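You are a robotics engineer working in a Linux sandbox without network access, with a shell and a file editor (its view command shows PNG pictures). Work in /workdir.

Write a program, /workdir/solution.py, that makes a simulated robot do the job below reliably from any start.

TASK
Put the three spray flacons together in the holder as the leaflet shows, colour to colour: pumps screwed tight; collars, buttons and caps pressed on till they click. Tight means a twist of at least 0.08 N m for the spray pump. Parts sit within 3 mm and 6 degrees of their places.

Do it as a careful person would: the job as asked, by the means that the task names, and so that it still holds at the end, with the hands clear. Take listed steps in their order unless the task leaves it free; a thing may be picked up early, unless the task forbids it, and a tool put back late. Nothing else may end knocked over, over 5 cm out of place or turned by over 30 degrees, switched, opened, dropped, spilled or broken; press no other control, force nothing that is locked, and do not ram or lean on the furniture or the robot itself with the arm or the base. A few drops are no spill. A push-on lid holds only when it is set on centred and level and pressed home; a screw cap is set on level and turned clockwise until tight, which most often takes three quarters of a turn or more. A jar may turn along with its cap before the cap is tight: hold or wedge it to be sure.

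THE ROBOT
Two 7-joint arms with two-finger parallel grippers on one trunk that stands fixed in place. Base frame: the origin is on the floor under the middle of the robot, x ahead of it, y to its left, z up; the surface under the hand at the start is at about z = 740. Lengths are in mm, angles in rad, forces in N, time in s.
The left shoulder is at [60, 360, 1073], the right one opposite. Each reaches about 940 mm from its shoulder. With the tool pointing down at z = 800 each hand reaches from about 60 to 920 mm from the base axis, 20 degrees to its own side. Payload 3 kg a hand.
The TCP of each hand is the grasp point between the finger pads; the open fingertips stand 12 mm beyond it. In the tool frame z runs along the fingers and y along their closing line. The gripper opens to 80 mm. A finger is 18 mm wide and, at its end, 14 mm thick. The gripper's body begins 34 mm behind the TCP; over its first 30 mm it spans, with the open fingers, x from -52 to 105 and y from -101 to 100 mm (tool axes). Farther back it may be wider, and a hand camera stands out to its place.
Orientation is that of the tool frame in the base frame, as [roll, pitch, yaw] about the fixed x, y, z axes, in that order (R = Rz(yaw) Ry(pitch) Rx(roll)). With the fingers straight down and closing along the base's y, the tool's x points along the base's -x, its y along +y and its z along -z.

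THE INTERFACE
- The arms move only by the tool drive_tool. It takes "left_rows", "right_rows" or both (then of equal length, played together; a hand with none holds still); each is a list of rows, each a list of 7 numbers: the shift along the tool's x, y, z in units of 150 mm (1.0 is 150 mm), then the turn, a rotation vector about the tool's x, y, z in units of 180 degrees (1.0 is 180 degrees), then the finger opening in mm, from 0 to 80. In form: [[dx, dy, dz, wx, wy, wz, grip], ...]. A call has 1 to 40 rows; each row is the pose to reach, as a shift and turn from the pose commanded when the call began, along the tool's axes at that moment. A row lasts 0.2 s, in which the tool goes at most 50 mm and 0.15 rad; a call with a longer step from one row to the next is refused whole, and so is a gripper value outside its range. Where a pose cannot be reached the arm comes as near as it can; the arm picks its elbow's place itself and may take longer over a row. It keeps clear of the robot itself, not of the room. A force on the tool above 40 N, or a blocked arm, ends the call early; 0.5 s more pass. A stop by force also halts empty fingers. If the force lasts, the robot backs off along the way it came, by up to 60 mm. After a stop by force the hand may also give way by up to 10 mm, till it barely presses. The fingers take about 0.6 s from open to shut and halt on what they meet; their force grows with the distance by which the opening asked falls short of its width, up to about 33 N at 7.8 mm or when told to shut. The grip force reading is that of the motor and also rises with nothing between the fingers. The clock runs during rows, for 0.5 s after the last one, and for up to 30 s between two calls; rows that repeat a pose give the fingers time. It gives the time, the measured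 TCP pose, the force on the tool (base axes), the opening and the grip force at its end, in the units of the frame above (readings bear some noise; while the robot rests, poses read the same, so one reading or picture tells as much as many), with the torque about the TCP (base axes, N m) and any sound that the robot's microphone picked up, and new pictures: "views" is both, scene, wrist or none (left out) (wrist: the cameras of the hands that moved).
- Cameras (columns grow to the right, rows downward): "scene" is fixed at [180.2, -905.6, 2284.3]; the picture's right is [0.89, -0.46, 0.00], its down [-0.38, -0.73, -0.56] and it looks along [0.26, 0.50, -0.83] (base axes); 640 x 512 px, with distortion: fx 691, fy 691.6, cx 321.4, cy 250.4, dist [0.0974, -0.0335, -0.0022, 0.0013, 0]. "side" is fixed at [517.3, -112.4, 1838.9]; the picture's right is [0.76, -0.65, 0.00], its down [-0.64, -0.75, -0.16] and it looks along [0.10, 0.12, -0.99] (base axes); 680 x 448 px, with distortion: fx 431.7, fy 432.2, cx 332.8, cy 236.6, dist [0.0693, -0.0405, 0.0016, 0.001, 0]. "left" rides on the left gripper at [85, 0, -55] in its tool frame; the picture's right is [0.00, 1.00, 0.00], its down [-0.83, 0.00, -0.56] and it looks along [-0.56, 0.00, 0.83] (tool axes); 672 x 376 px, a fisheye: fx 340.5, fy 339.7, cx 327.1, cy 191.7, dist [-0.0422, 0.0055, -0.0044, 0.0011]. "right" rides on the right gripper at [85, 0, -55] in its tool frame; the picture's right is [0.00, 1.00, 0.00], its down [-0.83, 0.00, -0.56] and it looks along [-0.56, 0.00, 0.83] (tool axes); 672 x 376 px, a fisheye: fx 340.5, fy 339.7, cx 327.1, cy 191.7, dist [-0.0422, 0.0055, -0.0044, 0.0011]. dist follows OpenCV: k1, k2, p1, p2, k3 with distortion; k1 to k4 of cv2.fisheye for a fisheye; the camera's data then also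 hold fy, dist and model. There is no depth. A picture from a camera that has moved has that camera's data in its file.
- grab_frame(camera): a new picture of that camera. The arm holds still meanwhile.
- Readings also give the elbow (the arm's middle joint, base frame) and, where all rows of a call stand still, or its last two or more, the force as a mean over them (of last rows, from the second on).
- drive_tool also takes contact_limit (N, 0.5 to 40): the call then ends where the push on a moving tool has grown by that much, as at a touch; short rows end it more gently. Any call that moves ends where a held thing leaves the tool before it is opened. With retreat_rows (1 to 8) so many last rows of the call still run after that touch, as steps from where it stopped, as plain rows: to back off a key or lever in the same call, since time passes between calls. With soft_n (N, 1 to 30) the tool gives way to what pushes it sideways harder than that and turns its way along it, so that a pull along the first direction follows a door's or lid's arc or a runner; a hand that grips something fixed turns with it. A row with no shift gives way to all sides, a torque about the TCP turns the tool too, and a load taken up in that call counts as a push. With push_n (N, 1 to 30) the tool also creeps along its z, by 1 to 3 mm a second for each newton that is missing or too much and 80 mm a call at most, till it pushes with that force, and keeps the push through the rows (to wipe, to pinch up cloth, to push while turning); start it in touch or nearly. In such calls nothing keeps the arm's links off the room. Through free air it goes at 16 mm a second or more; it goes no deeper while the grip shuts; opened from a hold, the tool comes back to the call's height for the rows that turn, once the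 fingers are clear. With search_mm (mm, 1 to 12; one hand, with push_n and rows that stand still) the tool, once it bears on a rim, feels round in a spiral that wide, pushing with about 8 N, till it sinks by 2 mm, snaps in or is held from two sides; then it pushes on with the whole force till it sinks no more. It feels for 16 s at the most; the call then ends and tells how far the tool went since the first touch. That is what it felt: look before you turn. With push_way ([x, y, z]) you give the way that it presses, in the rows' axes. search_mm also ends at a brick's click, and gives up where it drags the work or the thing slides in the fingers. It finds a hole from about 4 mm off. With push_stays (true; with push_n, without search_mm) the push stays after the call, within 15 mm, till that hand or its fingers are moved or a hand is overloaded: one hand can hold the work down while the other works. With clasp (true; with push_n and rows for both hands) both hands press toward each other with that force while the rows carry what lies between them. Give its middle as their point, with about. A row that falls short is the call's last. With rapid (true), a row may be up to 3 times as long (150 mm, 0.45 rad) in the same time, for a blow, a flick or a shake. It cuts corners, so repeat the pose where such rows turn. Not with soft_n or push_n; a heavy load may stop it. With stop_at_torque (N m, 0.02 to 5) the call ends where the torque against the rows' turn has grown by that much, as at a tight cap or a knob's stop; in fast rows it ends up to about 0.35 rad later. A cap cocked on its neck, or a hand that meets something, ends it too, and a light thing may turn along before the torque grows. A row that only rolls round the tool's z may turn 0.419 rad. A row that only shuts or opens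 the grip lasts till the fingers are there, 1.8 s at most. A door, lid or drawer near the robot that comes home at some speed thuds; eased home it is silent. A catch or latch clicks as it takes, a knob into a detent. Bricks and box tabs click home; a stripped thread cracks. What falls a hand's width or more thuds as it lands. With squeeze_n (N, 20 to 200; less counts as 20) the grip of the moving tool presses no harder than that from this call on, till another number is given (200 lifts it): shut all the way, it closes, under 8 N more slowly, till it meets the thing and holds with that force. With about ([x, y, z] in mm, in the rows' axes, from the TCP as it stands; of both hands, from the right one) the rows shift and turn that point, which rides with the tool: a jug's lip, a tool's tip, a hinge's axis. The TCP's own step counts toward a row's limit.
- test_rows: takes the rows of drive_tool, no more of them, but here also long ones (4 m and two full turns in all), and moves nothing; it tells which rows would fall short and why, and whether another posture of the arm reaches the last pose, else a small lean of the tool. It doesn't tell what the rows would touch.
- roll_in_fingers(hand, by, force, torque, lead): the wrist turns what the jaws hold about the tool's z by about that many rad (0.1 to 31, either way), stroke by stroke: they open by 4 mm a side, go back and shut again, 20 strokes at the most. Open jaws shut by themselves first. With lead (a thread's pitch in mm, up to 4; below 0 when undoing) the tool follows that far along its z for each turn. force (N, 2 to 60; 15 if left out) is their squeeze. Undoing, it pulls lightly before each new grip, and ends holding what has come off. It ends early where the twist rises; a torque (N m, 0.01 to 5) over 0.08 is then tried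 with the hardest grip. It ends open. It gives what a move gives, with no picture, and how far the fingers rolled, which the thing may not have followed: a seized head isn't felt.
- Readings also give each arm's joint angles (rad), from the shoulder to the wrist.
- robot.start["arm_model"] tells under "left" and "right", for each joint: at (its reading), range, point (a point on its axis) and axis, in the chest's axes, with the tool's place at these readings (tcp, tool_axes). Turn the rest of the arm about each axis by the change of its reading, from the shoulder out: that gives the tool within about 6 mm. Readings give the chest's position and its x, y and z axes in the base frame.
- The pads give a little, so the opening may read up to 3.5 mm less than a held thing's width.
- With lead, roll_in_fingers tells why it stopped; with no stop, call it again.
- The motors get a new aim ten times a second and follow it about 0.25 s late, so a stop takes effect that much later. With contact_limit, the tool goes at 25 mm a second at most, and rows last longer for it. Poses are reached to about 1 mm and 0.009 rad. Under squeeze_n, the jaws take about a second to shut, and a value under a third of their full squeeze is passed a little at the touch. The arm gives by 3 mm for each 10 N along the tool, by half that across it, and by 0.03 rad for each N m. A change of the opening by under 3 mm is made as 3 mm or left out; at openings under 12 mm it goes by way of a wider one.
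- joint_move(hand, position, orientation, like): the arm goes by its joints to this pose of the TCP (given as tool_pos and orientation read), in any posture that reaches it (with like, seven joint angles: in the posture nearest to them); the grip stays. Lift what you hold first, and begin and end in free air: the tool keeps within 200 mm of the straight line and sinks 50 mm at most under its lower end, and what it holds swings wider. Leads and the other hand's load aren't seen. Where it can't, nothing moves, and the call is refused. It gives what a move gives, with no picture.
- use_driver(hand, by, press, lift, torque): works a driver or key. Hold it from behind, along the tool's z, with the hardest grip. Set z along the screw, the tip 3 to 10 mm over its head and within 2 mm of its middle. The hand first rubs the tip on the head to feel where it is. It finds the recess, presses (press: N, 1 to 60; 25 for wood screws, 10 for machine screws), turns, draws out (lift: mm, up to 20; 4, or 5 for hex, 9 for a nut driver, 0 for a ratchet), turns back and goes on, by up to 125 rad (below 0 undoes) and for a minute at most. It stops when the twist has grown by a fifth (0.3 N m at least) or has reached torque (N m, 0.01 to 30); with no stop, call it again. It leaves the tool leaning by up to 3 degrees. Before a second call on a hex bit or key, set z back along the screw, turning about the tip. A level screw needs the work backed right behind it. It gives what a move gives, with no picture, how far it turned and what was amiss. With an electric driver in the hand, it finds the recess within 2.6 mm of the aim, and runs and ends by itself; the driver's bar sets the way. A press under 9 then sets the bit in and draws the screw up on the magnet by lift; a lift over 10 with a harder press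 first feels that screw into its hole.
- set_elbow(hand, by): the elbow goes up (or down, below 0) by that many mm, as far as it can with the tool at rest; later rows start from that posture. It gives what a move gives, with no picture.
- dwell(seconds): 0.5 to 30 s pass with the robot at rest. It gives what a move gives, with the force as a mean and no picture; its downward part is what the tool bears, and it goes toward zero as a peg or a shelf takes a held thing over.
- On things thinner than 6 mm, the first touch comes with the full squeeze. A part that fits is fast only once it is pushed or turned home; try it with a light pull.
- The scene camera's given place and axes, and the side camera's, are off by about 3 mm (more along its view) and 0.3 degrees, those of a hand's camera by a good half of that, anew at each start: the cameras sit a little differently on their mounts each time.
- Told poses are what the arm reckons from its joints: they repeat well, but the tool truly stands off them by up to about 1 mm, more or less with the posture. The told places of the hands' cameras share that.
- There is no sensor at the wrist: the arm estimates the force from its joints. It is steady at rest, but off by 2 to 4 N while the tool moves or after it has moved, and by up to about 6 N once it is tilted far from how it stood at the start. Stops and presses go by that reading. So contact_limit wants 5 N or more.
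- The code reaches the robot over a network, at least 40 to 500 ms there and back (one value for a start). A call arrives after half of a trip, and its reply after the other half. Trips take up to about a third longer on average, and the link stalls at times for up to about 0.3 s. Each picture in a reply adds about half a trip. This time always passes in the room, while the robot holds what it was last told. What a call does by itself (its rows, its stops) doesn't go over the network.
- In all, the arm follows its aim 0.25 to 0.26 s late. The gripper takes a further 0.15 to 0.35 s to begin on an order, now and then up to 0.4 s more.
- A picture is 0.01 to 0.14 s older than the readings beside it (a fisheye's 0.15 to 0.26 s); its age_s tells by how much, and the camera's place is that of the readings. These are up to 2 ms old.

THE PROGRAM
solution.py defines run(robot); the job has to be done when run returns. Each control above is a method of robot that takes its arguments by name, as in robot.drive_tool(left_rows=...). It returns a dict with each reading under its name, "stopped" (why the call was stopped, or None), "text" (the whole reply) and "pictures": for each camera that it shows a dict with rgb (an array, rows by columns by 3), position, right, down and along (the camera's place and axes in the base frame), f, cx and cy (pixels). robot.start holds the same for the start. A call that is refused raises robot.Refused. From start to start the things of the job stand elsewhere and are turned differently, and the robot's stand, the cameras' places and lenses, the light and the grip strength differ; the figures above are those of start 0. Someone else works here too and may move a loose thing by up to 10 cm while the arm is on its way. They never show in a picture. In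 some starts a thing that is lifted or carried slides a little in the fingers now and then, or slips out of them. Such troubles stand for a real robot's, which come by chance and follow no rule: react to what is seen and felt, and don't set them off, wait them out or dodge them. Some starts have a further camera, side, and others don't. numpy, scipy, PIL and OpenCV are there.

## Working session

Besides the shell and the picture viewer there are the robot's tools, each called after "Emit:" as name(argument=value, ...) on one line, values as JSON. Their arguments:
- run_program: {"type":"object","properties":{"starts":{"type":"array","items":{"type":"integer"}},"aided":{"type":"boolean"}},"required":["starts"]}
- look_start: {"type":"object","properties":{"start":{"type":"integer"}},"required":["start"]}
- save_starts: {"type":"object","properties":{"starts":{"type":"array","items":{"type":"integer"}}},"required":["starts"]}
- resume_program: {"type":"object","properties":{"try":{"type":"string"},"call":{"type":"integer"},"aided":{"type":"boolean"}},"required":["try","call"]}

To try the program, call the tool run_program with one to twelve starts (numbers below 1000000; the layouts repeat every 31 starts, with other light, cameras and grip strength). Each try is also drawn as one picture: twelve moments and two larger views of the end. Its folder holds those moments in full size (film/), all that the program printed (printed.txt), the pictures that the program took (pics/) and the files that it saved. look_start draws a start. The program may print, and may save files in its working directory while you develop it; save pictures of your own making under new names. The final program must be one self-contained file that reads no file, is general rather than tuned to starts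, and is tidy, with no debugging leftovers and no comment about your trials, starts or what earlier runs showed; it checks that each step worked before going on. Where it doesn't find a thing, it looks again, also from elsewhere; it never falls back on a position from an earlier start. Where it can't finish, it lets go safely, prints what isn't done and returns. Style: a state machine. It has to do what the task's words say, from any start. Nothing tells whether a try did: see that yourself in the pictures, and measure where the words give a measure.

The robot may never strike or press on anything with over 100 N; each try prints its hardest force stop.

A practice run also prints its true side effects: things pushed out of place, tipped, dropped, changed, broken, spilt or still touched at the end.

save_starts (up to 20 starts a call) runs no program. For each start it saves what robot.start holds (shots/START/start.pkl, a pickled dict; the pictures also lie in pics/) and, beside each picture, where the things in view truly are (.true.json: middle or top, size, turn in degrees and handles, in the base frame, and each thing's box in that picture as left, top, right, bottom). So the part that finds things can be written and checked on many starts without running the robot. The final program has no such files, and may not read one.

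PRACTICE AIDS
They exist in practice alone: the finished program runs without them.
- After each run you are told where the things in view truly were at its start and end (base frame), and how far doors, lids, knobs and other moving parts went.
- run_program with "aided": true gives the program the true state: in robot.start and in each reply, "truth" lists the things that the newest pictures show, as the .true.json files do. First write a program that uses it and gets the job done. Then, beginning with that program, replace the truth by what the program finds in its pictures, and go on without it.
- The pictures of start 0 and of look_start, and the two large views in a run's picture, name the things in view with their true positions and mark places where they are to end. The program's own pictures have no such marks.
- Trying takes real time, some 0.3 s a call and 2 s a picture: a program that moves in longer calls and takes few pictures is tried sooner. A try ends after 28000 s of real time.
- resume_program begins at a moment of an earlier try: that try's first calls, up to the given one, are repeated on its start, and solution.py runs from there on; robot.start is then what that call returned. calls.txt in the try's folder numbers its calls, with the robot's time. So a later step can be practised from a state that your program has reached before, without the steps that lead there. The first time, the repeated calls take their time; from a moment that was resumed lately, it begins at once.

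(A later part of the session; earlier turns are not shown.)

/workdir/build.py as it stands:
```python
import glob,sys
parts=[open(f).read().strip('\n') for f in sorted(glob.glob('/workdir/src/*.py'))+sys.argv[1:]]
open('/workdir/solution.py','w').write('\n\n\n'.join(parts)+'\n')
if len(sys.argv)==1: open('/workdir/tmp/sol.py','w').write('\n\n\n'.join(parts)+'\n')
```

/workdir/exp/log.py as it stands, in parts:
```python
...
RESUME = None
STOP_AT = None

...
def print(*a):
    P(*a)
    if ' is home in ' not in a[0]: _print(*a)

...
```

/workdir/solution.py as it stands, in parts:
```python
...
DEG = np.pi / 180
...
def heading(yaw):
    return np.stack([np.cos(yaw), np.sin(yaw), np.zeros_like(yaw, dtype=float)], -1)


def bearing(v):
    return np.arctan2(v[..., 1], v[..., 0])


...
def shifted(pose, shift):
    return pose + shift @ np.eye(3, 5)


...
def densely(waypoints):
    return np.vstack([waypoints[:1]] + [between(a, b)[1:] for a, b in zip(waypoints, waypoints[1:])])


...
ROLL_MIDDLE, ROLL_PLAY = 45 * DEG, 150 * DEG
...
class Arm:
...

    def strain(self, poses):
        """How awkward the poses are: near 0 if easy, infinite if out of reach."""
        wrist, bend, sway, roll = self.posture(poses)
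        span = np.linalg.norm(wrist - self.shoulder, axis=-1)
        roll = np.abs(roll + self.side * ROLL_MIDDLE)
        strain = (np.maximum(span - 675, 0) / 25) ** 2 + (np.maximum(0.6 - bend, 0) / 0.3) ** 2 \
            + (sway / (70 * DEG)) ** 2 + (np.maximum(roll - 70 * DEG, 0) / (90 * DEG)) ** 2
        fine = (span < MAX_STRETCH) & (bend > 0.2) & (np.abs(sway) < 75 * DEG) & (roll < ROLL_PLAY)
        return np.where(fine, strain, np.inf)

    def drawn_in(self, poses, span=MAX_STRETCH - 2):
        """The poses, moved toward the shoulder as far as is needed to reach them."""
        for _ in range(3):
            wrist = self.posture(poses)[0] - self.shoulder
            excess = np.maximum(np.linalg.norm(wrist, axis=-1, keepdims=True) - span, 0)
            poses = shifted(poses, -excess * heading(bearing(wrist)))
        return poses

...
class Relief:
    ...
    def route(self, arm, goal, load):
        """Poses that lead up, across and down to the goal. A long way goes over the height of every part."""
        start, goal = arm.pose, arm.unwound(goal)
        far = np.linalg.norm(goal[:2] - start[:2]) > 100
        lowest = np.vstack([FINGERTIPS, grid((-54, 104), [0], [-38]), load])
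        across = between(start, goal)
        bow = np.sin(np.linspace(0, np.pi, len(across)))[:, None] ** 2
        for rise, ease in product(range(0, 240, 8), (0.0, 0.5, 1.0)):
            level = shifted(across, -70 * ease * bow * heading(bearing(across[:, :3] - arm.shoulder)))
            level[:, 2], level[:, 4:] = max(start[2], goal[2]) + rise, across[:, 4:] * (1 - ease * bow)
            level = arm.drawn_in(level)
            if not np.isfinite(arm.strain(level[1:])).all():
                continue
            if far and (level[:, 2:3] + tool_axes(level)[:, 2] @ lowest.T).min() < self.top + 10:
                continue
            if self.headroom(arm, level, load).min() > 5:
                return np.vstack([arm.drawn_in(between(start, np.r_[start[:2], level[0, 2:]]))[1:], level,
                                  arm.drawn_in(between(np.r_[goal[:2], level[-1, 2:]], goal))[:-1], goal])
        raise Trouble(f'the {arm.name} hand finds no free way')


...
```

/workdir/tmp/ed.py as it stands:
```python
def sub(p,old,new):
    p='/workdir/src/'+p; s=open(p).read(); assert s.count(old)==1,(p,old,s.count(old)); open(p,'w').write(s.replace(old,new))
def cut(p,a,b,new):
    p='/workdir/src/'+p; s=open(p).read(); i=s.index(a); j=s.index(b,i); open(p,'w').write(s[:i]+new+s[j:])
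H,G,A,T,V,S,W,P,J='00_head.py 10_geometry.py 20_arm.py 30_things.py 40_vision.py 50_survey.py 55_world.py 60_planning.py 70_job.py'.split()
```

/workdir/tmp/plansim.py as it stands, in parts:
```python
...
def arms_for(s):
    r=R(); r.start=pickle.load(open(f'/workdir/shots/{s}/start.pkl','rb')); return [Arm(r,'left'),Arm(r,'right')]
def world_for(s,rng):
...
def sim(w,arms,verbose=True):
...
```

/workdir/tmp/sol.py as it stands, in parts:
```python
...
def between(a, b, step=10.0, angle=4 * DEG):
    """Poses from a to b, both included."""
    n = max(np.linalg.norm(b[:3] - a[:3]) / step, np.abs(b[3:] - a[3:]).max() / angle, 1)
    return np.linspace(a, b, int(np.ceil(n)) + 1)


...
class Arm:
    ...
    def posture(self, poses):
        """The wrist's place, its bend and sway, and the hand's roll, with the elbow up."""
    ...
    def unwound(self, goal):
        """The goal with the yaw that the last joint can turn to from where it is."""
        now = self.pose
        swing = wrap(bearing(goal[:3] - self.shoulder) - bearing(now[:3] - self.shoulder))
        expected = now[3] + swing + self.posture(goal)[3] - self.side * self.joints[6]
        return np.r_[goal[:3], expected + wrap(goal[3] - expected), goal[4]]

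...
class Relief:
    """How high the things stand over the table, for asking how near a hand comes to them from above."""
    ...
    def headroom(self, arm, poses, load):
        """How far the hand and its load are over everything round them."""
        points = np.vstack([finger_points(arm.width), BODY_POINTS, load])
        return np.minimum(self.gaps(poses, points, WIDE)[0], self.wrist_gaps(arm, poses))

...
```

View /workdir/shots/28/pics/000_scene.png

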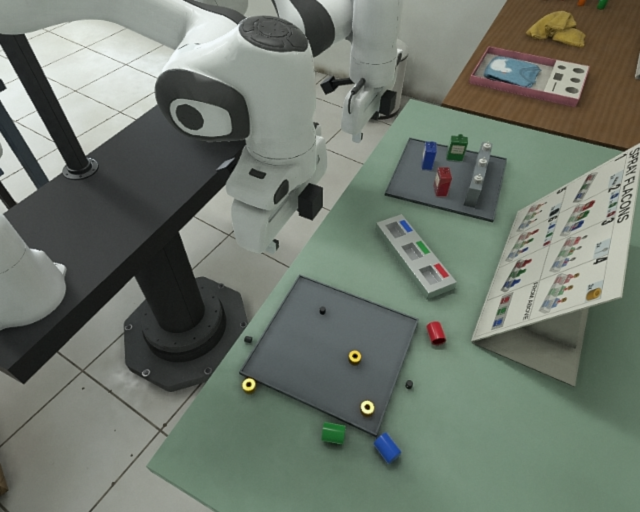

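```bash
cd /workdir/tmp; cat > a5.py <<'EOF'
from plansim import *
np.set_printoptions(precision=1)
import sol
old=Relief.route
def rt(self,arm,goal,load):
    try: return old(self,arm,goal,load)
    except Trouble:
        s,g=arm.pose,arm.unwound(goal); print(s[:3],np.degrees(s[3:]),g[:3],np.degrees(g[3:]),self.top)
        L=between(s,g)[::4]; L[:,2]=880; w,b,sw,ro=arm.posture(L)
        print(np.c_[np.linalg.norm(w-arm.shoulder,axis=1),np.degrees([b,sw,ro]).T,self.headroom(arm,L,load)]); raise
Relief.route=rt
sim(world_for(28,np.random.default_rng(28)),arms_for(28),False)
EOF
OMP_NUM_THREADS=1 python a5.py
```

```text
[ 536.1 -238.7  774.5] [-18.4 -36. ] [684.  161.8 854.8] [52. 54.] 842.75
[[524.9  75.6  16.  -18.3 115.5]
 [522.1  68.3  12.7 -18.5 113.3]
 [519.7  60.6   9.2 -18.6 112.2]
 [517.8  52.5   5.4 -18.5 111.4]
 [516.8  43.9   1.6 -18.2 114.5]
 [517.5  34.7  -2.3 -17.6 114.5]
 [520.8  25.2  -6.1 -16.6 111.4]
 [528.   15.5  -9.  -14.8 121.6]
 [540.1   5.7  -6.8  -8.  119.4]
 [668.   21.2  -5.1  -7.2 112.9]
 [686.1  17.6  13.1  16.4  68.1]
 [689.7  12.9  46.3  52.4  31.2]]
ROUTE button the right hand finds no free way
FAIL cap red [864.  -52.  755.1] [10.  -0.9  0. ]
```

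```bash
cd /workdir/tmp; python - <<'EOF'
from ed import *
sub(A,'''    def strain(self, poses):
        """How awkward the poses are: near 0 if easy, infinite if out of reach."""''','''    def strain(self, poses, leeway=0.0):
        """How awkward the poses are: near 0 if easy, infinite if out of reach. In passing, the wrist has some leeway."""''')
sub(A,"(bend > 0.2) & (np.abs(sway) < 75 * DEG) & (roll < ROLL_PLAY)","(bend > 0.3 - leeway) & (np.abs(sway) < 75 * DEG + leeway) & (roll < ROLL_PLAY + leeway)")
cut(P,"        bow = np.sin(np.linspace","            if far and","""        share = np.linspace(0, 1, len(across))
        inward = -np.sin(np.pi * share)[:, None] ** 2 * heading(bearing(across[:, :3] - arm.shoulder))
        for rise, bow, haste in product(range(0, 240, 8), (0, 70), (1, 3, 9)):
            level = shifted(across, bow * inward)
            level[:, 2], level[:, 4] = max(start[2], goal[2]) + rise, start[4] * (1 - share) ** haste + goal[4] * share ** haste
            level = arm.drawn_in(densely(level))
            if not np.isfinite(arm.strain(level[1:], leeway=0.16)).all():
                continue
""")
EOF
cd ..; python build.py; cd tmp; export OMP_NUM_THREADS=1; python plansim.py 28 6 25 12 > p1.txt 2>&1 & python plansim.py 29 3 22 21 > p2.txt 2>&1; wait; cat p1.txt p2.txt | sed 's/fl[LR][01] //g; s/pu[LR][01] //g; s/([lr]180,0) //g; s/co[LR][012] //g; s/bu[LR][012] //g'; cd ..; python build.py exp/log.py; python -m pyflakes solution.py 2>/dev/null | head
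```

```text
FAIL cap red [864. -52. 755.] [10. -1.  0.]
28 (l90,17) coR3 buL12 >L6 !!cap caR7 >L3 caR8 >L3 22s
6 buR16 >L6 caR5 caL5 caR6 19s
25 buL12 >L6 caR3 caR7 >L3 caR5 17s
FAIL cap green [ 949. -340.  755.] [9. 3. 0.]
12 flL2 flL2 caR7 >L3 !!cap caR3 12s
29 buL7 caR4 caR10 >L4 caR9 >L3 19s
3 flL2 (l135,12) coR6 buR16 >L6 caR7 >R3 caR10 caR4 18s
22 flL3 puL2 (l45,29) (l135,18) coR8 >L3 coR3 buR6 >L2 caR8 >L4 caR5 caR8 >L3 15s
FAIL collar red [ 910. -159.  748.] [ 0.  0. 10.]
21 flL2 (l90,18) (l135,0) !!collar buR5 >L0 caR9 >L3 caR4 caR3 10s
```

```bash
cd /workdir; sed -i 's/^STOP_AT = None/STOP_AT = None\nMAX_TROUBLES = 7/' exp/log.py; python build.py exp/log.py; python -c "import solution"
```

```text
(no output)
```

Emit:
run_program(starts=[12,21,28,22,3,14], aided=true)

```text
start 12: the program ran to its end; ended at 1133 s after 493 calls; force stops 0; side effects: none; picture: runs/020_start12/film.png
truly, at the start (base frame, mm): flacon holder middle [714.0, -54.0, 753.0], turned -113.0 degrees; red flacon middle [728.0, 255.0, 783.0], turned -82.0 degrees; green flacon middle [797.0, 324.0, 783.0], turned -59.0 degrees; blue flacon middle [762.0, 400.0, 783.0], turned 98.0 degrees; spray pump middle [824.0, 415.0, 790.0], turned -73.0 degrees; gold collar middle [702.0, -222.0, 754.0], turned 149.0 degrees; black push button middle [838.0, -281.0, 753.0], turned -12.0 degrees; red flacon cap middle [747.0, -290.0, 761.0], turned -86.0 degrees; spray pump middle [845.0, 348.0, 790.0], turned -73.0 degrees; gold collar middle [767.0, -437.0, 754.0], turned 153.0 degrees; black push button middle [733.0, -336.0, 753.0], turned -100.0 degrees; green flacon cap middle [949.0, -340.0, 755.0], turned 22.0 degrees; spray pump middle [866.0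, 282.0, 790.0], turned -73.0 degrees; gold collar middle [594.0, -320.0, 748.0], turned -12.0 degrees; black push button middle [873.0, -233.0, 753.0], turned 119.0 degrees; blue flacon cap middle [656.0, -422.0, 761.0], turned -65.0 degrees
truly, at the end (base frame, mm): flacon holder middle [716.0, -54.0, 753.0], turned -113.0 degrees; red flacon middle [751.0, 13.0, 783.0], turned -113.0 degrees; green flacon middle [721.0, -56.0, 783.0], turned -114.0 degrees; blue flacon middle [692.0, -125.0, 783.0], turned 67.0 degrees; spray pump middle [751.0, 13.0, 795.0], turned -80.0 degrees; gold collar middle [751.0, 13.0, 818.0], turned 83.0 degrees; black push button middle [721.0, -56.0, 836.0], turned 11.0 degrees; red flacon cap middle [751.0, 13.0, 829.0], turned 126.0 degrees; spray pump middle [721.0, -56.0, 795.0], turned -97.0 degrees; gold collar middle [721.0, -56.0, 818.0], turned 131.0 degrees; black push button middle [751.0, 13.0, 836.0], turned 179.0 degrees; green flacon cap middle [949.0, -340.0, 755.0], turned 22.0 degrees; spray pump middle [692.0, -125.0, 795.0], turned -98.0 degrees; gold collar middle [692.0, -125.0, 818.0], turned 4.0 degrees; black push button middle [692.0, -125.0, 836.0], turned -40.0 degrees; blue flacon cap middle [692.0, -125.0, 829.0], turned -69.0 degrees
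Not done: cap (green pocket).

start 21: the program ran to its end; ended at 1157 s after 621 calls; force stops 1, the hardest at 40 N; side effects: none; picture: runs/020_start21/film.png
truly, at the start (base frame, mm): flacon holder middle [777.0, 51.0, 753.0], turned 38.0 degrees; red flacon middle [737.0, 339.0, 783.0], turned -150.0 degrees; green flacon middle [665.0, 332.0, 783.0], turned 87.0 degrees; blue flacon middle [765.0, 400.0, 783.0], turned 87.0 degrees; spray pump middle [844.0, 471.0, 790.0], turned -96.0 degrees; gold collar middle [745.0, -200.0, 754.0], turned 140.0 degrees; black push button middle [749.0, -249.0, 753.0], turned -10.0 degrees; red flacon cap middle [675.0, -307.0, 761.0], turned -58.0 degrees; spray pump middle [836.0, 402.0, 790.0], turned -96.0 degrees; gold collar middle [910.0, -159.0, 748.0], turned 96.0 degrees; black push button middle [601.0, -350.0, 747.0], turned 161.0 degrees; green flacon cap middle [822.0, -155.0, 761.0], turned -8.0 degrees; spray pump middle [828.0, 332.0, 790.0], turned -96.0 degrees; gold collar middle [725.0, -154.0, 754.0], turned 23.0 degrees; black push button middle [861.0, -179.0, 753.0], turned -79.0 degrees; blue flacon cap middle [588.0, -252.0, 755.0], turned 118.0 degrees
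truly, at the end (base frame, mm): flacon holder middle [777.0, 51.0, 753.0], turned 37.0 degrees; red flacon middle [715.0, 9.0, 783.0], turned 37.0 degrees; green flacon middle [775.0, 55.0, 783.0], turned 38.0 degrees; blue flacon middle [833.0, 100.0, 783.0], turned -143.0 degrees; spray pump middle [844.0, 471.0, 790.0], turned -96.0 degrees; gold collar middle [715.0, 9.0, 818.0], turned -66.0 degrees; black push button middle [715.0, 9.0, 836.0], turned 26.0 degrees; red flacon cap middle [715.0, 9.0, 829.0], turned -59.0 degrees; spray pump middle [715.0, 9.0, 795.0], turned -113.0 degrees; gold collar middle [910.0, -159.0, 748.0], turned 96.0 degrees; black push button middle [601.0, -350.0, 747.0], turned 161.0 degrees; green flacon cap middle [823.0, -158.0, 761.0], turned -76.0 degrees; spray pump middle [833.0, 100.0, 795.0], turned -119.0 degrees; gold collar middle [699.0, -188.0, 754.0], turned -100.0 degrees; black push button middle [861.0, -179.0, 753.0], turned -79.0 degrees; blue flacon cap middle [588.0, -252.0, 755.0], turned 118.0 degrees
TROUBLE approach 75: the green flacon is not where it was.
TROUBLE aim 507: the left hand was stopped (stopped in row 6 (left hand): the held thing left the tool; the commanded pose is now the measured one).
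TROUBLE recover 507: the gold collar is not between the fingers.
Not done: flacon (green pocket), pump (green pocket), collar (green pocket), collar (blue pocket), button (green pocket), button (blue pocket), cap (green pocket), cap (blue pocket).

start 28: the program ran to its end; ended at 979 s after 408 calls; force stops 0; side effects: none; picture: runs/020_start28/film.png
truly, at the start (base frame, mm): flacon holder middle [752.0, 127.0, 753.0], turned 142.0 degrees; red flacon middle [738.0, 373.0, 783.0], turned -63.0 degrees; green flacon middle [730.0, 526.0, 783.0], turned 18.0 degrees; blue flacon middle [671.0, 460.0, 783.0], turned 109.0 degrees; spray pump middle [804.0, 519.0, 790.0], turned -84.0 degrees; gold collar middle [802.0, -259.0, 754.0], turned -111.0 degrees; black push button middle [531.0, -237.0, 746.0], turned -78.0 degrees; red flacon cap middle [864.0, -52.0, 755.0], turned 124.0 degrees; spray pump middle [811.0, 449.0, 790.0], turned -84.0 degrees; gold collar middle [588.0, -319.0, 748.0], turned 89.0 degrees; black push button middle [853.0, -177.0, 747.0], turned -16.0 degrees; green flacon cap middle [767.0, -325.0, 755.0], turned 18.0 degrees; spray pump middle [819.0, 380.0, 790.0], turned -84.0 degrees; gold collar middle [741.0, -179.0, 754.0], turned 109.0 degrees; black push button middle [635.0, -109.0, 753.0], turned -60.0 degrees; blue flacon cap middle [858.0, -304.0, 755.0], turned -27.0 degrees
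truly, at the end (base frame, mm): flacon holder middle [750.0, 127.0, 753.0], turned 142.0 degrees; red flacon middle [806.0, 76.0, 783.0], turned -38.0 degrees; green flacon middle [747.0, 123.0, 783.0], turned -38.0 degrees; blue flacon middle [688.0, 170.0, 783.0], turned 142.0 degrees; spray pump middle [806.0, 76.0, 795.0], turned -124.0 degrees; gold collar middle [747.0, 123.0, 818.0], turned -43.0 degrees; black push button middle [531.0, -237.0, 746.0], turned -78.0 degrees; red flacon cap middle [806.0, 76.0, 829.0], turned 111.0 degrees; spray pump middle [747.0, 123.0, 795.0], turned 146.0 degrees; gold collar middle [688.0, 170.0, 818.0], turned -162.0 degrees; black push button middle [915.0, -138.0, 747.0], turned -17.0 degrees; green flacon cap middle [767.0, -325.0, 755.0], turned 18.0 degrees; spray pump middle [688.0, 170.0, 795.0], turned 164.0 degrees; gold collar middle [806.0, 76.0, 818.0], turned -140.0 degrees; black push button middle [806.0, 76.0, 836.0], turned 51.0 degrees; blue flacon cap middle [858.0, -304.0, 755.0], turned -27.0 degrees
TROUBLE pick 341: the black button is not between the fingers.
Not done: button (green pocket), button (blue pocket), cap (green pocket), cap (blue pocket).

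start 22: the program ran to its end; ended at 468 s after 306 calls; force stops 0; side effects: none; picture: runs/020_start22/film.png
truly, at the start (base frame, mm): flacon holder middle [806.0, 79.0, 753.0], turned 146.0 degrees; red flacon middle [595.0, 244.0, 777.0], turned 155.0 degrees; green flacon middle [750.0, 411.0, 783.0], turned -100.0 degrees; blue flacon middle [689.0, 351.0, 783.0], turned -137.0 degrees; spray pump middle [834.0, 403.0, 790.0], turned -88.0 degrees; gold collar middle [732.0, -369.0, 748.0], turned 35.0 degrees; black push button middle [715.0, -122.0, 753.0], turned 80.0 degrees; red flacon cap middle [775.0, -228.0, 761.0], turned 29.0 degrees; spray pump middle [836.0, 333.0, 790.0], turned -88.0 degrees; gold collar middle [878.0, -169.0, 754.0], turned -158.0 degrees; black push button middle [663.0, -112.0, 753.0], turned 59.0 degrees; green flacon cap middle [690.0, -284.0, 761.0], turned 175.0 degrees; spray pump middle [839.0, 264.0, 790.0], turned -88.0 degrees; gold collar middle [883.0, -246.0, 754.0], turned -145.0 degrees; black push button middle [651.0, -268.0, 753.0], turned -133.0 degrees; blue flacon cap middle [601.0, -191.0, 755.0], turned -85.0 degrees
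truly, at the end (base frame, mm): flacon holder middle [806.0, 79.0, 753.0], turned 146.0 degrees; red flacon middle [595.0, 244.0, 777.0], turned 155.0 degrees; green flacon middle [750.0, 411.0, 783.0], turned -100.0 degrees; blue flacon middle [689.0, 351.0, 783.0], turned -137.0 degrees; spray pump middle [834.0, 403.0, 790.0], turned -88.0 degrees; gold collar middle [732.0, -369.0, 748.0], turned 35.0 degrees; black push button middle [715.0, -122.0, 753.0], turned 80.0 degrees; red flacon cap middle [775.0, -228.0, 761.0], turned 29.0 degrees; spray pump middle [836.0, 333.0, 790.0], turned -88.0 degrees; gold collar middle [878.0, -169.0, 754.0], turned -158.0 degrees; black push button middle [663.0, -112.0, 753.0], turned 59.0 degrees; green flacon cap middle [690.0, -284.0, 761.0], turned 175.0 degrees; spray pump middle [839.0, 264.0, 790.0], turned -88.0 degrees; gold collar middle [883.0, -246.0, 754.0], turned -145.0 degrees; black push button middle [651.0, -268.0, 753.0], turned -133.0 degrees; blue flacon cap middle [601.0, -191.0, 755.0], turned -85.0 degrees
TROUBLE survey 38: the leaflet is not to be seen.
TROUBLE survey 76: the leaflet is not to be seen.
TROUBLE survey 114: the leaflet is not to be seen.
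TROUBLE survey 152: the leaflet is not to be seen.
TROUBLE survey 190: the leaflet is not to be seen.
TROUBLE survey 228: the leaflet is not to be seen.
TROUBLE survey 266: the leaflet is not to be seen.
TROUBLE survey 304: the leaflet is not to be seen.
Not done: flacon (red pocket), flacon (green pocket), flacon (blue pocket), pump (red pocket), pump (green pocket), pump (blue pocket), collar (red pocket), collar (green pocket), collar (blue pocket), button (red pocket), button (green pocket), button (blue pocket), cap (red pocket), cap (green pocket), cap (blue pocket).

start 3: the program ran to its end; ended at 1462 s after 650 calls; force stops 0; side effects: none; picture: runs/020_start3/film.png
truly, at the start (base frame, mm): flacon holder middle [775.0, 11.0, 753.0], turned 94.0 degrees; red flacon middle [698.0, 337.0, 783.0], turned -176.0 degrees; green flacon middle [770.0, 410.0, 783.0], turned 3.0 degrees; blue flacon middle [771.0, 306.0, 783.0], turned 16.0 degrees; spray pump middle [861.0, 378.0, 790.0], turned -93.0 degrees; gold collar middle [773.0, -179.0, 748.0], turned 17.0 degrees; black push button middle [746.0, -347.0, 753.0], turned 165.0 degrees; red flacon cap middle [798.0, -408.0, 761.0], turned 98.0 degrees; spray pump middle [857.0, 309.0, 790.0], turned -93.0 degrees; gold collar middle [908.0, -176.0, 748.0], turned 154.0 degrees; black push button middle [782.0, -469.0, 747.0], turned 169.0 degrees; green flacon cap middle [642.0, -395.0, 761.0], turned 154.0 degrees; spray pump middle [853.0, 239.0, 790.0], turned -93.0 degrees; gold collar middle [811.0, -326.0, 754.0], turned -146.0 degrees; black push button middle [697.0, -473.0, 747.0], turned -35.0 degrees; blue flacon cap middle [824.0, -274.0, 761.0], turned -99.0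 degrees
truly, at the end (base frame, mm): flacon holder middle [774.0, 12.0, 753.0], turned 93.0 degrees; red flacon middle [774.0, -62.0, 783.0], turned -87.0 degrees; green flacon middle [769.0, 13.0, 783.0], turned -87.0 degrees; blue flacon middle [765.0, 88.0, 783.0], turned -87.0 degrees; spray pump middle [765.0, 88.0, 795.0], turned -117.0 degrees; gold collar middle [769.0, 13.0, 818.0], turned -11.0 degrees; black push button middle [774.0, -62.0, 836.0], turned -57.0 degrees; red flacon cap middle [774.0, -62.0, 829.0], turned -103.0 degrees; spray pump middle [769.0, 13.0, 795.0], turned -103.0 degrees; gold collar middle [765.0, 88.0, 818.0], turned 142.0 degrees; black push button middle [769.0, 13.0, 836.0], turned -98.0 degrees; green flacon cap middle [769.0, 13.0, 829.0], turned 153.0 degrees; spray pump middle [774.0, -62.0, 795.0], turned -122.0 degrees; gold collar middle [774.0, -62.0, 818.0], turned -157.0 degrees; black push button middle [765.0, 88.0, 836.0], turned -77.0 degrees; blue flacon cap middle [765.0, 88.0, 829.0], turned 138.0 degrees
TROUBLE aim 215: the white pump is not between the fingers.
TROUBLE mount 457: the black button does not go on to its seat.
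TROUBLE aim 594: the blue cap cannot be put in place as it is held.
All three flacons are put together.

start 14: the program ran to its end; ended at 1382 s after 582 calls; force stops 0; side effects: none; picture: runs/020_start14/film.png
truly, at the start (base frame, mm): flacon holder middle [753.0, -44.0, 753.0], turned -178.0 degrees; red flacon middle [640.0, 140.0, 777.0], turned -11.0 degrees; green flacon middle [654.0, 380.0, 783.0], turned 89.0 degrees; blue flacon middle [757.0, 367.0, 783.0], turned 91.0 degrees; spray pump middle [799.0, 394.0, 790.0], turned -85.0 degrees; gold collar middle [585.0, -328.0, 754.0], turned -22.0 degrees; black push button middle [725.0, -334.0, 753.0], turned -120.0 degrees; red flacon cap middle [774.0, -271.0, 761.0], turned -64.0 degrees; spray pump middle [806.0, 324.0, 790.0], turned -85.0 degrees; gold collar middle [579.0, -217.0, 754.0], turned -32.0 degrees; black push button middle [645.0, -350.0, 753.0], turned -173.0 degrees; green flacon cap middle [554.0, -464.0, 754.0], turned -98.0 degrees; spray pump middle [812.0, 254.0, 790.0], turned -85.0 degrees; gold collar middle [653.0, -234.0, 754.0], turned 53.0 degrees; black push button middle [862.0, -245.0, 747.0], turned -79.0 degrees; blue flacon cap middle [676.0, -429.0, 761.0], turned 129.0 degrees
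truly, at the end (base frame, mm): flacon holder middle [754.0, -43.0, 753.0], turned -179.0 degrees; red flacon middle [828.0, -46.0, 803.0], turned 16.0 degrees; green flacon middle [754.0, -47.0, 783.0], turned -179.0 degrees; blue flacon middle [679.0, -50.0, 783.0], turned 0.0 degrees; spray pump middle [828.0, -46.0, 815.0], turned -18.0 degrees; gold collar middle [723.0, -107.0, 748.0], turned 13.0 degrees; black push button middle [726.0, -333.0, 753.0], turned -120.0 degrees; red flacon cap middle [771.0, -272.0, 761.0], turned -153.0 degrees; spray pump middle [754.0, -47.0, 795.0], turned -98.0 degrees; gold collar middle [828.0, -46.0, 838.0], turned -146.0 degrees; black push button middle [754.0, -47.0, 836.0], turned -36.0 degrees; green flacon cap middle [554.0, -464.0, 754.0], turned -98.0 degrees; spray pump middle [679.0, -50.0, 795.0], turned 125.0 degrees; gold collar middle [754.0, -47.0, 818.0], turned 178.0 degrees; black push button middle [862.0, -245.0, 747.0], turned -79.0 degrees; blue flacon cap middle [676.0, -427.0, 761.0], turned 77.0 degrees
TROUBLE aim 286: the right hand was stopped (stopped in row 4 (right hand): the held thing left the tool; the commanded pose is now the measured one).
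TROUBLE recover 286: the gold collar is not between the fingers.
TROUBLE aim 350: the red flacon does not look as it should.
TROUBLE aim 391: the red flacon does not look as it should.
TROUBLE aim 432: the red flacon does not look as it should.
TROUBLE aim 494: the red flacon does not look as it should.
TROUBLE aim 535: the red flacon does not look as it should.
TROUBLE aim 575: the red flacon does not look as it should.
Not done: collar (blue pocket), button (red pocket), button (blue pocket), cap (red pocket), cap (green pocket), cap (blue pocket).
```

```bash
cd /workdir && ls && wc -l src/*.py && ls runs | tail -20
```

```text
build.py
exp
pics
runs
shots
solution.py
src
start0
tmp
   22 src/00_head.py
   61 src/10_geometry.py
  156 src/20_arm.py
  149 src/30_things.py
  239 src/40_vision.py
  103 src/50_survey.py
  146 src/55_world.py
  291 src/60_planning.py
  375 src/70_job.py
 1542 total
011_start1
012_start1
013_start1
014_start1
015_start25
015_start3
015_start6
015_start9
016_start6
017_start25
017_start3
017_start9
018_start0
019_start0
020_start12
020_start14
020_start21
020_start22
020_start28
020_start3
```

```bash
cd /workdir && cat src/00_head.py src/10_geometry.py src/20_arm.py
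```

```text
"""Put three spray flacons together in their holder, in the leaflet's order.

Lengths are in mm and angles in rad. A tool pose is (x, y, z, yaw, tilt): the
jaws always close along a level line, yaw is the way the hand camera looks, and
a positive tilt lowers the camera's side of the hand.
"""
from collections import Counter
from dataclasses import dataclass, replace
from functools import cache
from itertools import combinations, product

import cv2
import numpy as np
from scipy.spatial.transform import Rotation

DEG = np.pi / 180
UP = np.array([0.0, 0.0, 1.0])
TABLE = 740.0


class Trouble(Exception):
    """A step did not go as planned; the job looks again and goes on from there."""
# ---------------------------------------------------------------- geometry

def unit(v):
    return v / (np.linalg.norm(v, axis=-1, keepdims=True) + 1e-12)


def dot(a, b):
    return np.sum(a * b, axis=-1)


def wrap(angle, period=2 * np.pi):
    return (angle + period / 2) % period - period / 2


def heading(yaw):
    return np.stack([np.cos(yaw), np.sin(yaw), np.zeros_like(yaw, dtype=float)], -1)


def bearing(v):
    return np.arctan2(v[..., 1], v[..., 0])


def turn(rotvec):
    return Rotation.from_rotvec(rotvec).as_matrix()


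def tool_axes(pose):
    """The tool's x, y and z as columns, for one pose or an array of them."""
    ahead, tilt = heading(pose[..., 3]), pose[..., 4:5]
    return np.stack([-ahead * np.cos(tilt) - UP * np.sin(tilt),
                     np.cross(UP, ahead),
                     ahead * np.sin(tilt) - UP * np.cos(tilt)], -1)


def tool_pose(place, axes):
    """The pose that comes nearest to a tool frame, for one frame or an array of them."""
    yaw = bearing(axes[..., 1]) - np.pi / 2
    tilt = np.arctan2(dot(axes[..., 2], heading(yaw)), -axes[..., 2, 2])
    return np.concatenate([place, np.stack([yaw, tilt], -1)], -1)


def shifted(pose, shift):
    return pose + shift @ np.eye(3, 5)


def between(a, b, step=10.0, angle=4 * DEG):
    """Poses from a to b, both included."""
    n = max(np.linalg.norm(b[:3] - a[:3]) / step, np.abs(b[3:] - a[3:]).max() / angle, 1)
    return np.linspace(a, b, int(np.ceil(n)) + 1)


def densely(waypoints):
    return np.vstack([waypoints[:1]] + [between(a, b)[1:] for a, b in zip(waypoints, waypoints[1:])])


def grid(xs, ys, zs):
    return np.stack(np.meshgrid(xs, ys, zs, indexing='ij'), -1).reshape(-1, 3).astype(float)


def ring(radius, z, count=32):
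    return radius * heading(np.arange(count) * 2 * np.pi / count) + z * UP
# ---------------------------------------------------------------- arms

UPPER_ARM, FOREARM, FOREARM_BEND = 326.6, 392.8, 12.1 * DEG
WRIST_OFFSET, TOOL_LENGTH = 88.0, 207.0
MAX_STRETCH = 709.0                 # shoulder to wrist, a little short of a straight arm
ROLL_MIDDLE, ROLL_PLAY = 45 * DEG, 150 * DEG
CAMERA = np.array([85.0, 0.0, -55.0])
OPEN = 80.0
TOUCH = 7.0                         # the force at which a feeling move ends
PARK, PARK_JOINTS = np.array([400.0, 490.0, 1060.0]), [-0.36, -0.45, 0.0, 2.55, 0.0, 1.05, -0.36]


class Arm:
    """One arm: what it can reach, and its moves."""

    def __init__(self, robot, name):
        self.robot, self.name = robot, name
        self.side = 1 if name == 'left' else -1
        self.shoulder = np.add(robot.start['chest position'], robot.start['arm_model'][name]['point'][1])
        self.opening, self.parked, self.eye = OPEN, False, None
        self.clicks = 0
        self.read(robot.start)

    def read(self, reply):
        name = self.name
        self.place = np.array(reply[name + '_tool_pos'], float)
        self.axes = Rotation.from_euler('xyz', reply[name + '_orientation']).as_matrix()
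        self.force = np.array(reply[name + '_wrist_force'], float)
        self.width = reply[name + '_grip_width']
        self.joints = np.array(reply[name + '_joint angles'], float)
        self.clicks += 'snap' in str(reply.get('heard'))
        self.stopped = reply['stopped']
        self.lag = np.zeros(3)      # how far the commanded place is taken to lie from the measured one

    @property
    def pose(self):
        return tool_pose(self.place, self.axes)

    def posture(self, poses):
        """The wrist's place, its bend and sway, and the hand's roll, with the elbow up."""
        axes = tool_axes(poses)
        along = axes[..., 2]
        flange = poses[..., :3] - TOOL_LENGTH * along - self.shoulder
        lead = heading(bearing(flange))
        for _ in range(4):
            wrist = flange - WRIST_OFFSET * lead
            span, out = np.linalg.norm(wrist, axis=-1), heading(bearing(wrist))
            inner = np.arccos(np.minimum((FOREARM ** 2 + span ** 2 - UPPER_ARM ** 2) / (2 * FOREARM * span), 1))
            pitch = (np.arcsin(wrist[..., 2] / span) - inner - FOREARM_BEND)[..., None]
            forearm = out * np.cos(pitch) + UP * np.sin(pitch)
            lead = unit(forearm - dot(forearm, along)[..., None] * along)
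        sway = np.arctan2(dot(along, np.cross(UP, out)), dot(along, out * np.sin(pitch) - UP * np.cos(pitch)))
        roll = np.arctan2(-dot(lead, axes[..., 1]), -dot(lead, axes[..., 0]))
        middle = -self.side * ROLL_MIDDLE
        return wrist + self.shoulder, np.arccos(dot(forearm, along)), sway, wrap(roll - middle) + middle

    def strain(self, poses, leeway=0.0):
        """How awkward the poses are: near 0 if easy, infinite if out of reach. In passing, the wrist has some leeway."""
        wrist, bend, sway, roll = self.posture(poses)
        span = np.linalg.norm(wrist - self.shoulder, axis=-1)
        roll = np.abs(roll + self.side * ROLL_MIDDLE)
        strain = (np.maximum(span - 675, 0) / 25) ** 2 + (np.maximum(0.6 - bend, 0) / 0.3) ** 2 \
            + (sway / (70 * DEG)) ** 2 + (np.maximum(roll - 70 * DEG, 0) / (90 * DEG)) ** 2
        fine = (span < MAX_STRETCH) & (bend > 0.3 - leeway) & (np.abs(sway) < 75 * DEG + leeway) & (roll < ROLL_PLAY + leeway)
        return np.where(fine, strain, np.inf)

    def drawn_in(self, poses, span=MAX_STRETCH - 2):
        """The poses, moved toward the shoulder as far as is needed to reach them."""
        for _ in range(3):
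            wrist = self.posture(poses)[0] - self.shoulder
            excess = np.maximum(np.linalg.norm(wrist, axis=-1, keepdims=True) - span, 0)
            poses = shifted(poses, -excess * heading(bearing(wrist)))
        return poses

    def unwound(self, goal):
        """The goal with the yaw that the last joint can turn to from where it is."""
        now = self.pose
        swing = wrap(bearing(goal[:3] - self.shoulder) - bearing(now[:3] - self.shoulder))
        expected = now[3] + swing + self.posture(goal)[3] - self.side * self.joints[6]
        return np.r_[goal[:3], expected + wrap(goal[3] - expected), goal[4]]

    def drive(self, rows, **options):
        self.parked = False
        self.read(self.robot.drive_tool(**{self.name + '_rows': rows}, **options))

    def rows(self, poses):
        shifts = (poses[:, :3] - self.place - self.lag) @ self.axes / 150
        turns = Rotation.from_matrix(self.axes.T @ tool_axes(poses)).as_rotvec() / np.pi
        return np.c_[shifts, turns, np.full(len(poses), self.opening)].tolist()

    def follow(self, waypoints, step=42.0, **options):
        """Go through the waypoints, gently at both ends. True if nothing stopped the hand."""
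        path = densely(np.vstack([self.pose, waypoints]))
        moves = np.diff(path, axis=0)
        effort = np.r_[0, np.cumsum(np.maximum(np.linalg.norm(moves[:, :3], axis=1) / step,
                                               np.linalg.norm(moves[:, 3:], axis=1) / 0.13) + 1e-9)]
        easing = [0.3, 0.7] if effort[-1] > 0.4 else []
        strides = np.array(easing + [1.0] * max(int(np.ceil(effort[-1])) - 1, 1) + easing[::-1])
        marks = np.cumsum(strides) / strides.sum() * effort[-1]
        poses = np.stack([np.interp(marks, effort, column) for column in path.T], -1)
        for stretch in np.array_split(poses, int(np.ceil(len(poses) / 22))):
            self.drive(self.rows(np.vstack([stretch, stretch[-1]])), **options)
            if self.stopped:
                return False
            if self.miss(stretch[-1])[0] < 3:
                self.lag = (stretch[-1, :3] - self.place) / 2
        return True

    def miss(self, goal):
        return np.linalg.norm(goal[:3] - self.place), np.abs(wrap(goal[3:] - self.pose[3:])).max()

    def move(self, goal, step=42.0, **options):
        """A straight move. True if nothing stopped the hand."""
        yaw = self.pose[3]
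        return self.follow([np.r_[goal[:3], yaw + wrap(goal[3] - yaw), goal[4]]], step, **options)

    def feel(self, goal, step=5.0):
        """A slow move that ends at a touch. True if it met nothing."""
        return self.move(goal, step, contact_limit=TOUCH)

    def grip(self, opening, **options):
        if abs(opening - self.width) > 1 or opening != self.opening:
            self.opening, lag = float(opening), self.lag
            self.drive([[0.0] * 6 + [self.opening]], **options)
            self.lag = lag

    def spin(self, angle, opening, **options):
        """Turn about the vertical through the TCP, then open or shut the fingers. True if nothing stopped the hand."""
        tilt = self.pose[4] if abs(self.pose[4]) > 2 * DEG else 0.0
        rotvec = -angle / np.pi * np.array([np.sin(tilt), 0, np.cos(tilt)])
        steps = int(np.ceil(abs(angle) / (0.14 if tilt else 0.39)))
        rows = [[0.0] * 3 + (rotvec * min(k / steps, 1)).tolist() + [self.opening] for k in range(1, steps + 2)]
        self.opening = float(opening)
        self.drive(rows + [rows[-1][:6] + [self.opening]], **options)
        return not self.stopped

    def push(self, force, rows=10, **options):
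        """Bear straight down with that force."""
        self.drive([[0.0] * 6 + [self.opening]] * rows, push_n=force, push_way=(-UP @ self.axes).tolist(), **options)

    def rise(self, height):
        """Straight up, drawing in where the arm is too short for that."""
        if self.place[2] < height - 3:
            return self.follow(self.drawn_in(between(self.pose, shifted(self.pose, (height - self.place[2]) * UP))[1:]))

    def park(self):
        """Fold away high on the arm's own side, in a known posture."""
        if not self.parked:
            self.rise(PARK[2] - 60)
            self.read(self.robot.joint_move(hand=self.name, position=(PARK * [1, self.side, 1]).tolist(),
                                            orientation=[np.pi, 0.0, np.pi], like=PARK_JOINTS))
            self.parked = not self.stopped

    def shot(self, load=()):
        picture = self.robot.grab_frame(camera=self.name)['pictures'][self.name]
        return Shot(picture, self.place, self.axes, self.width, load)
```

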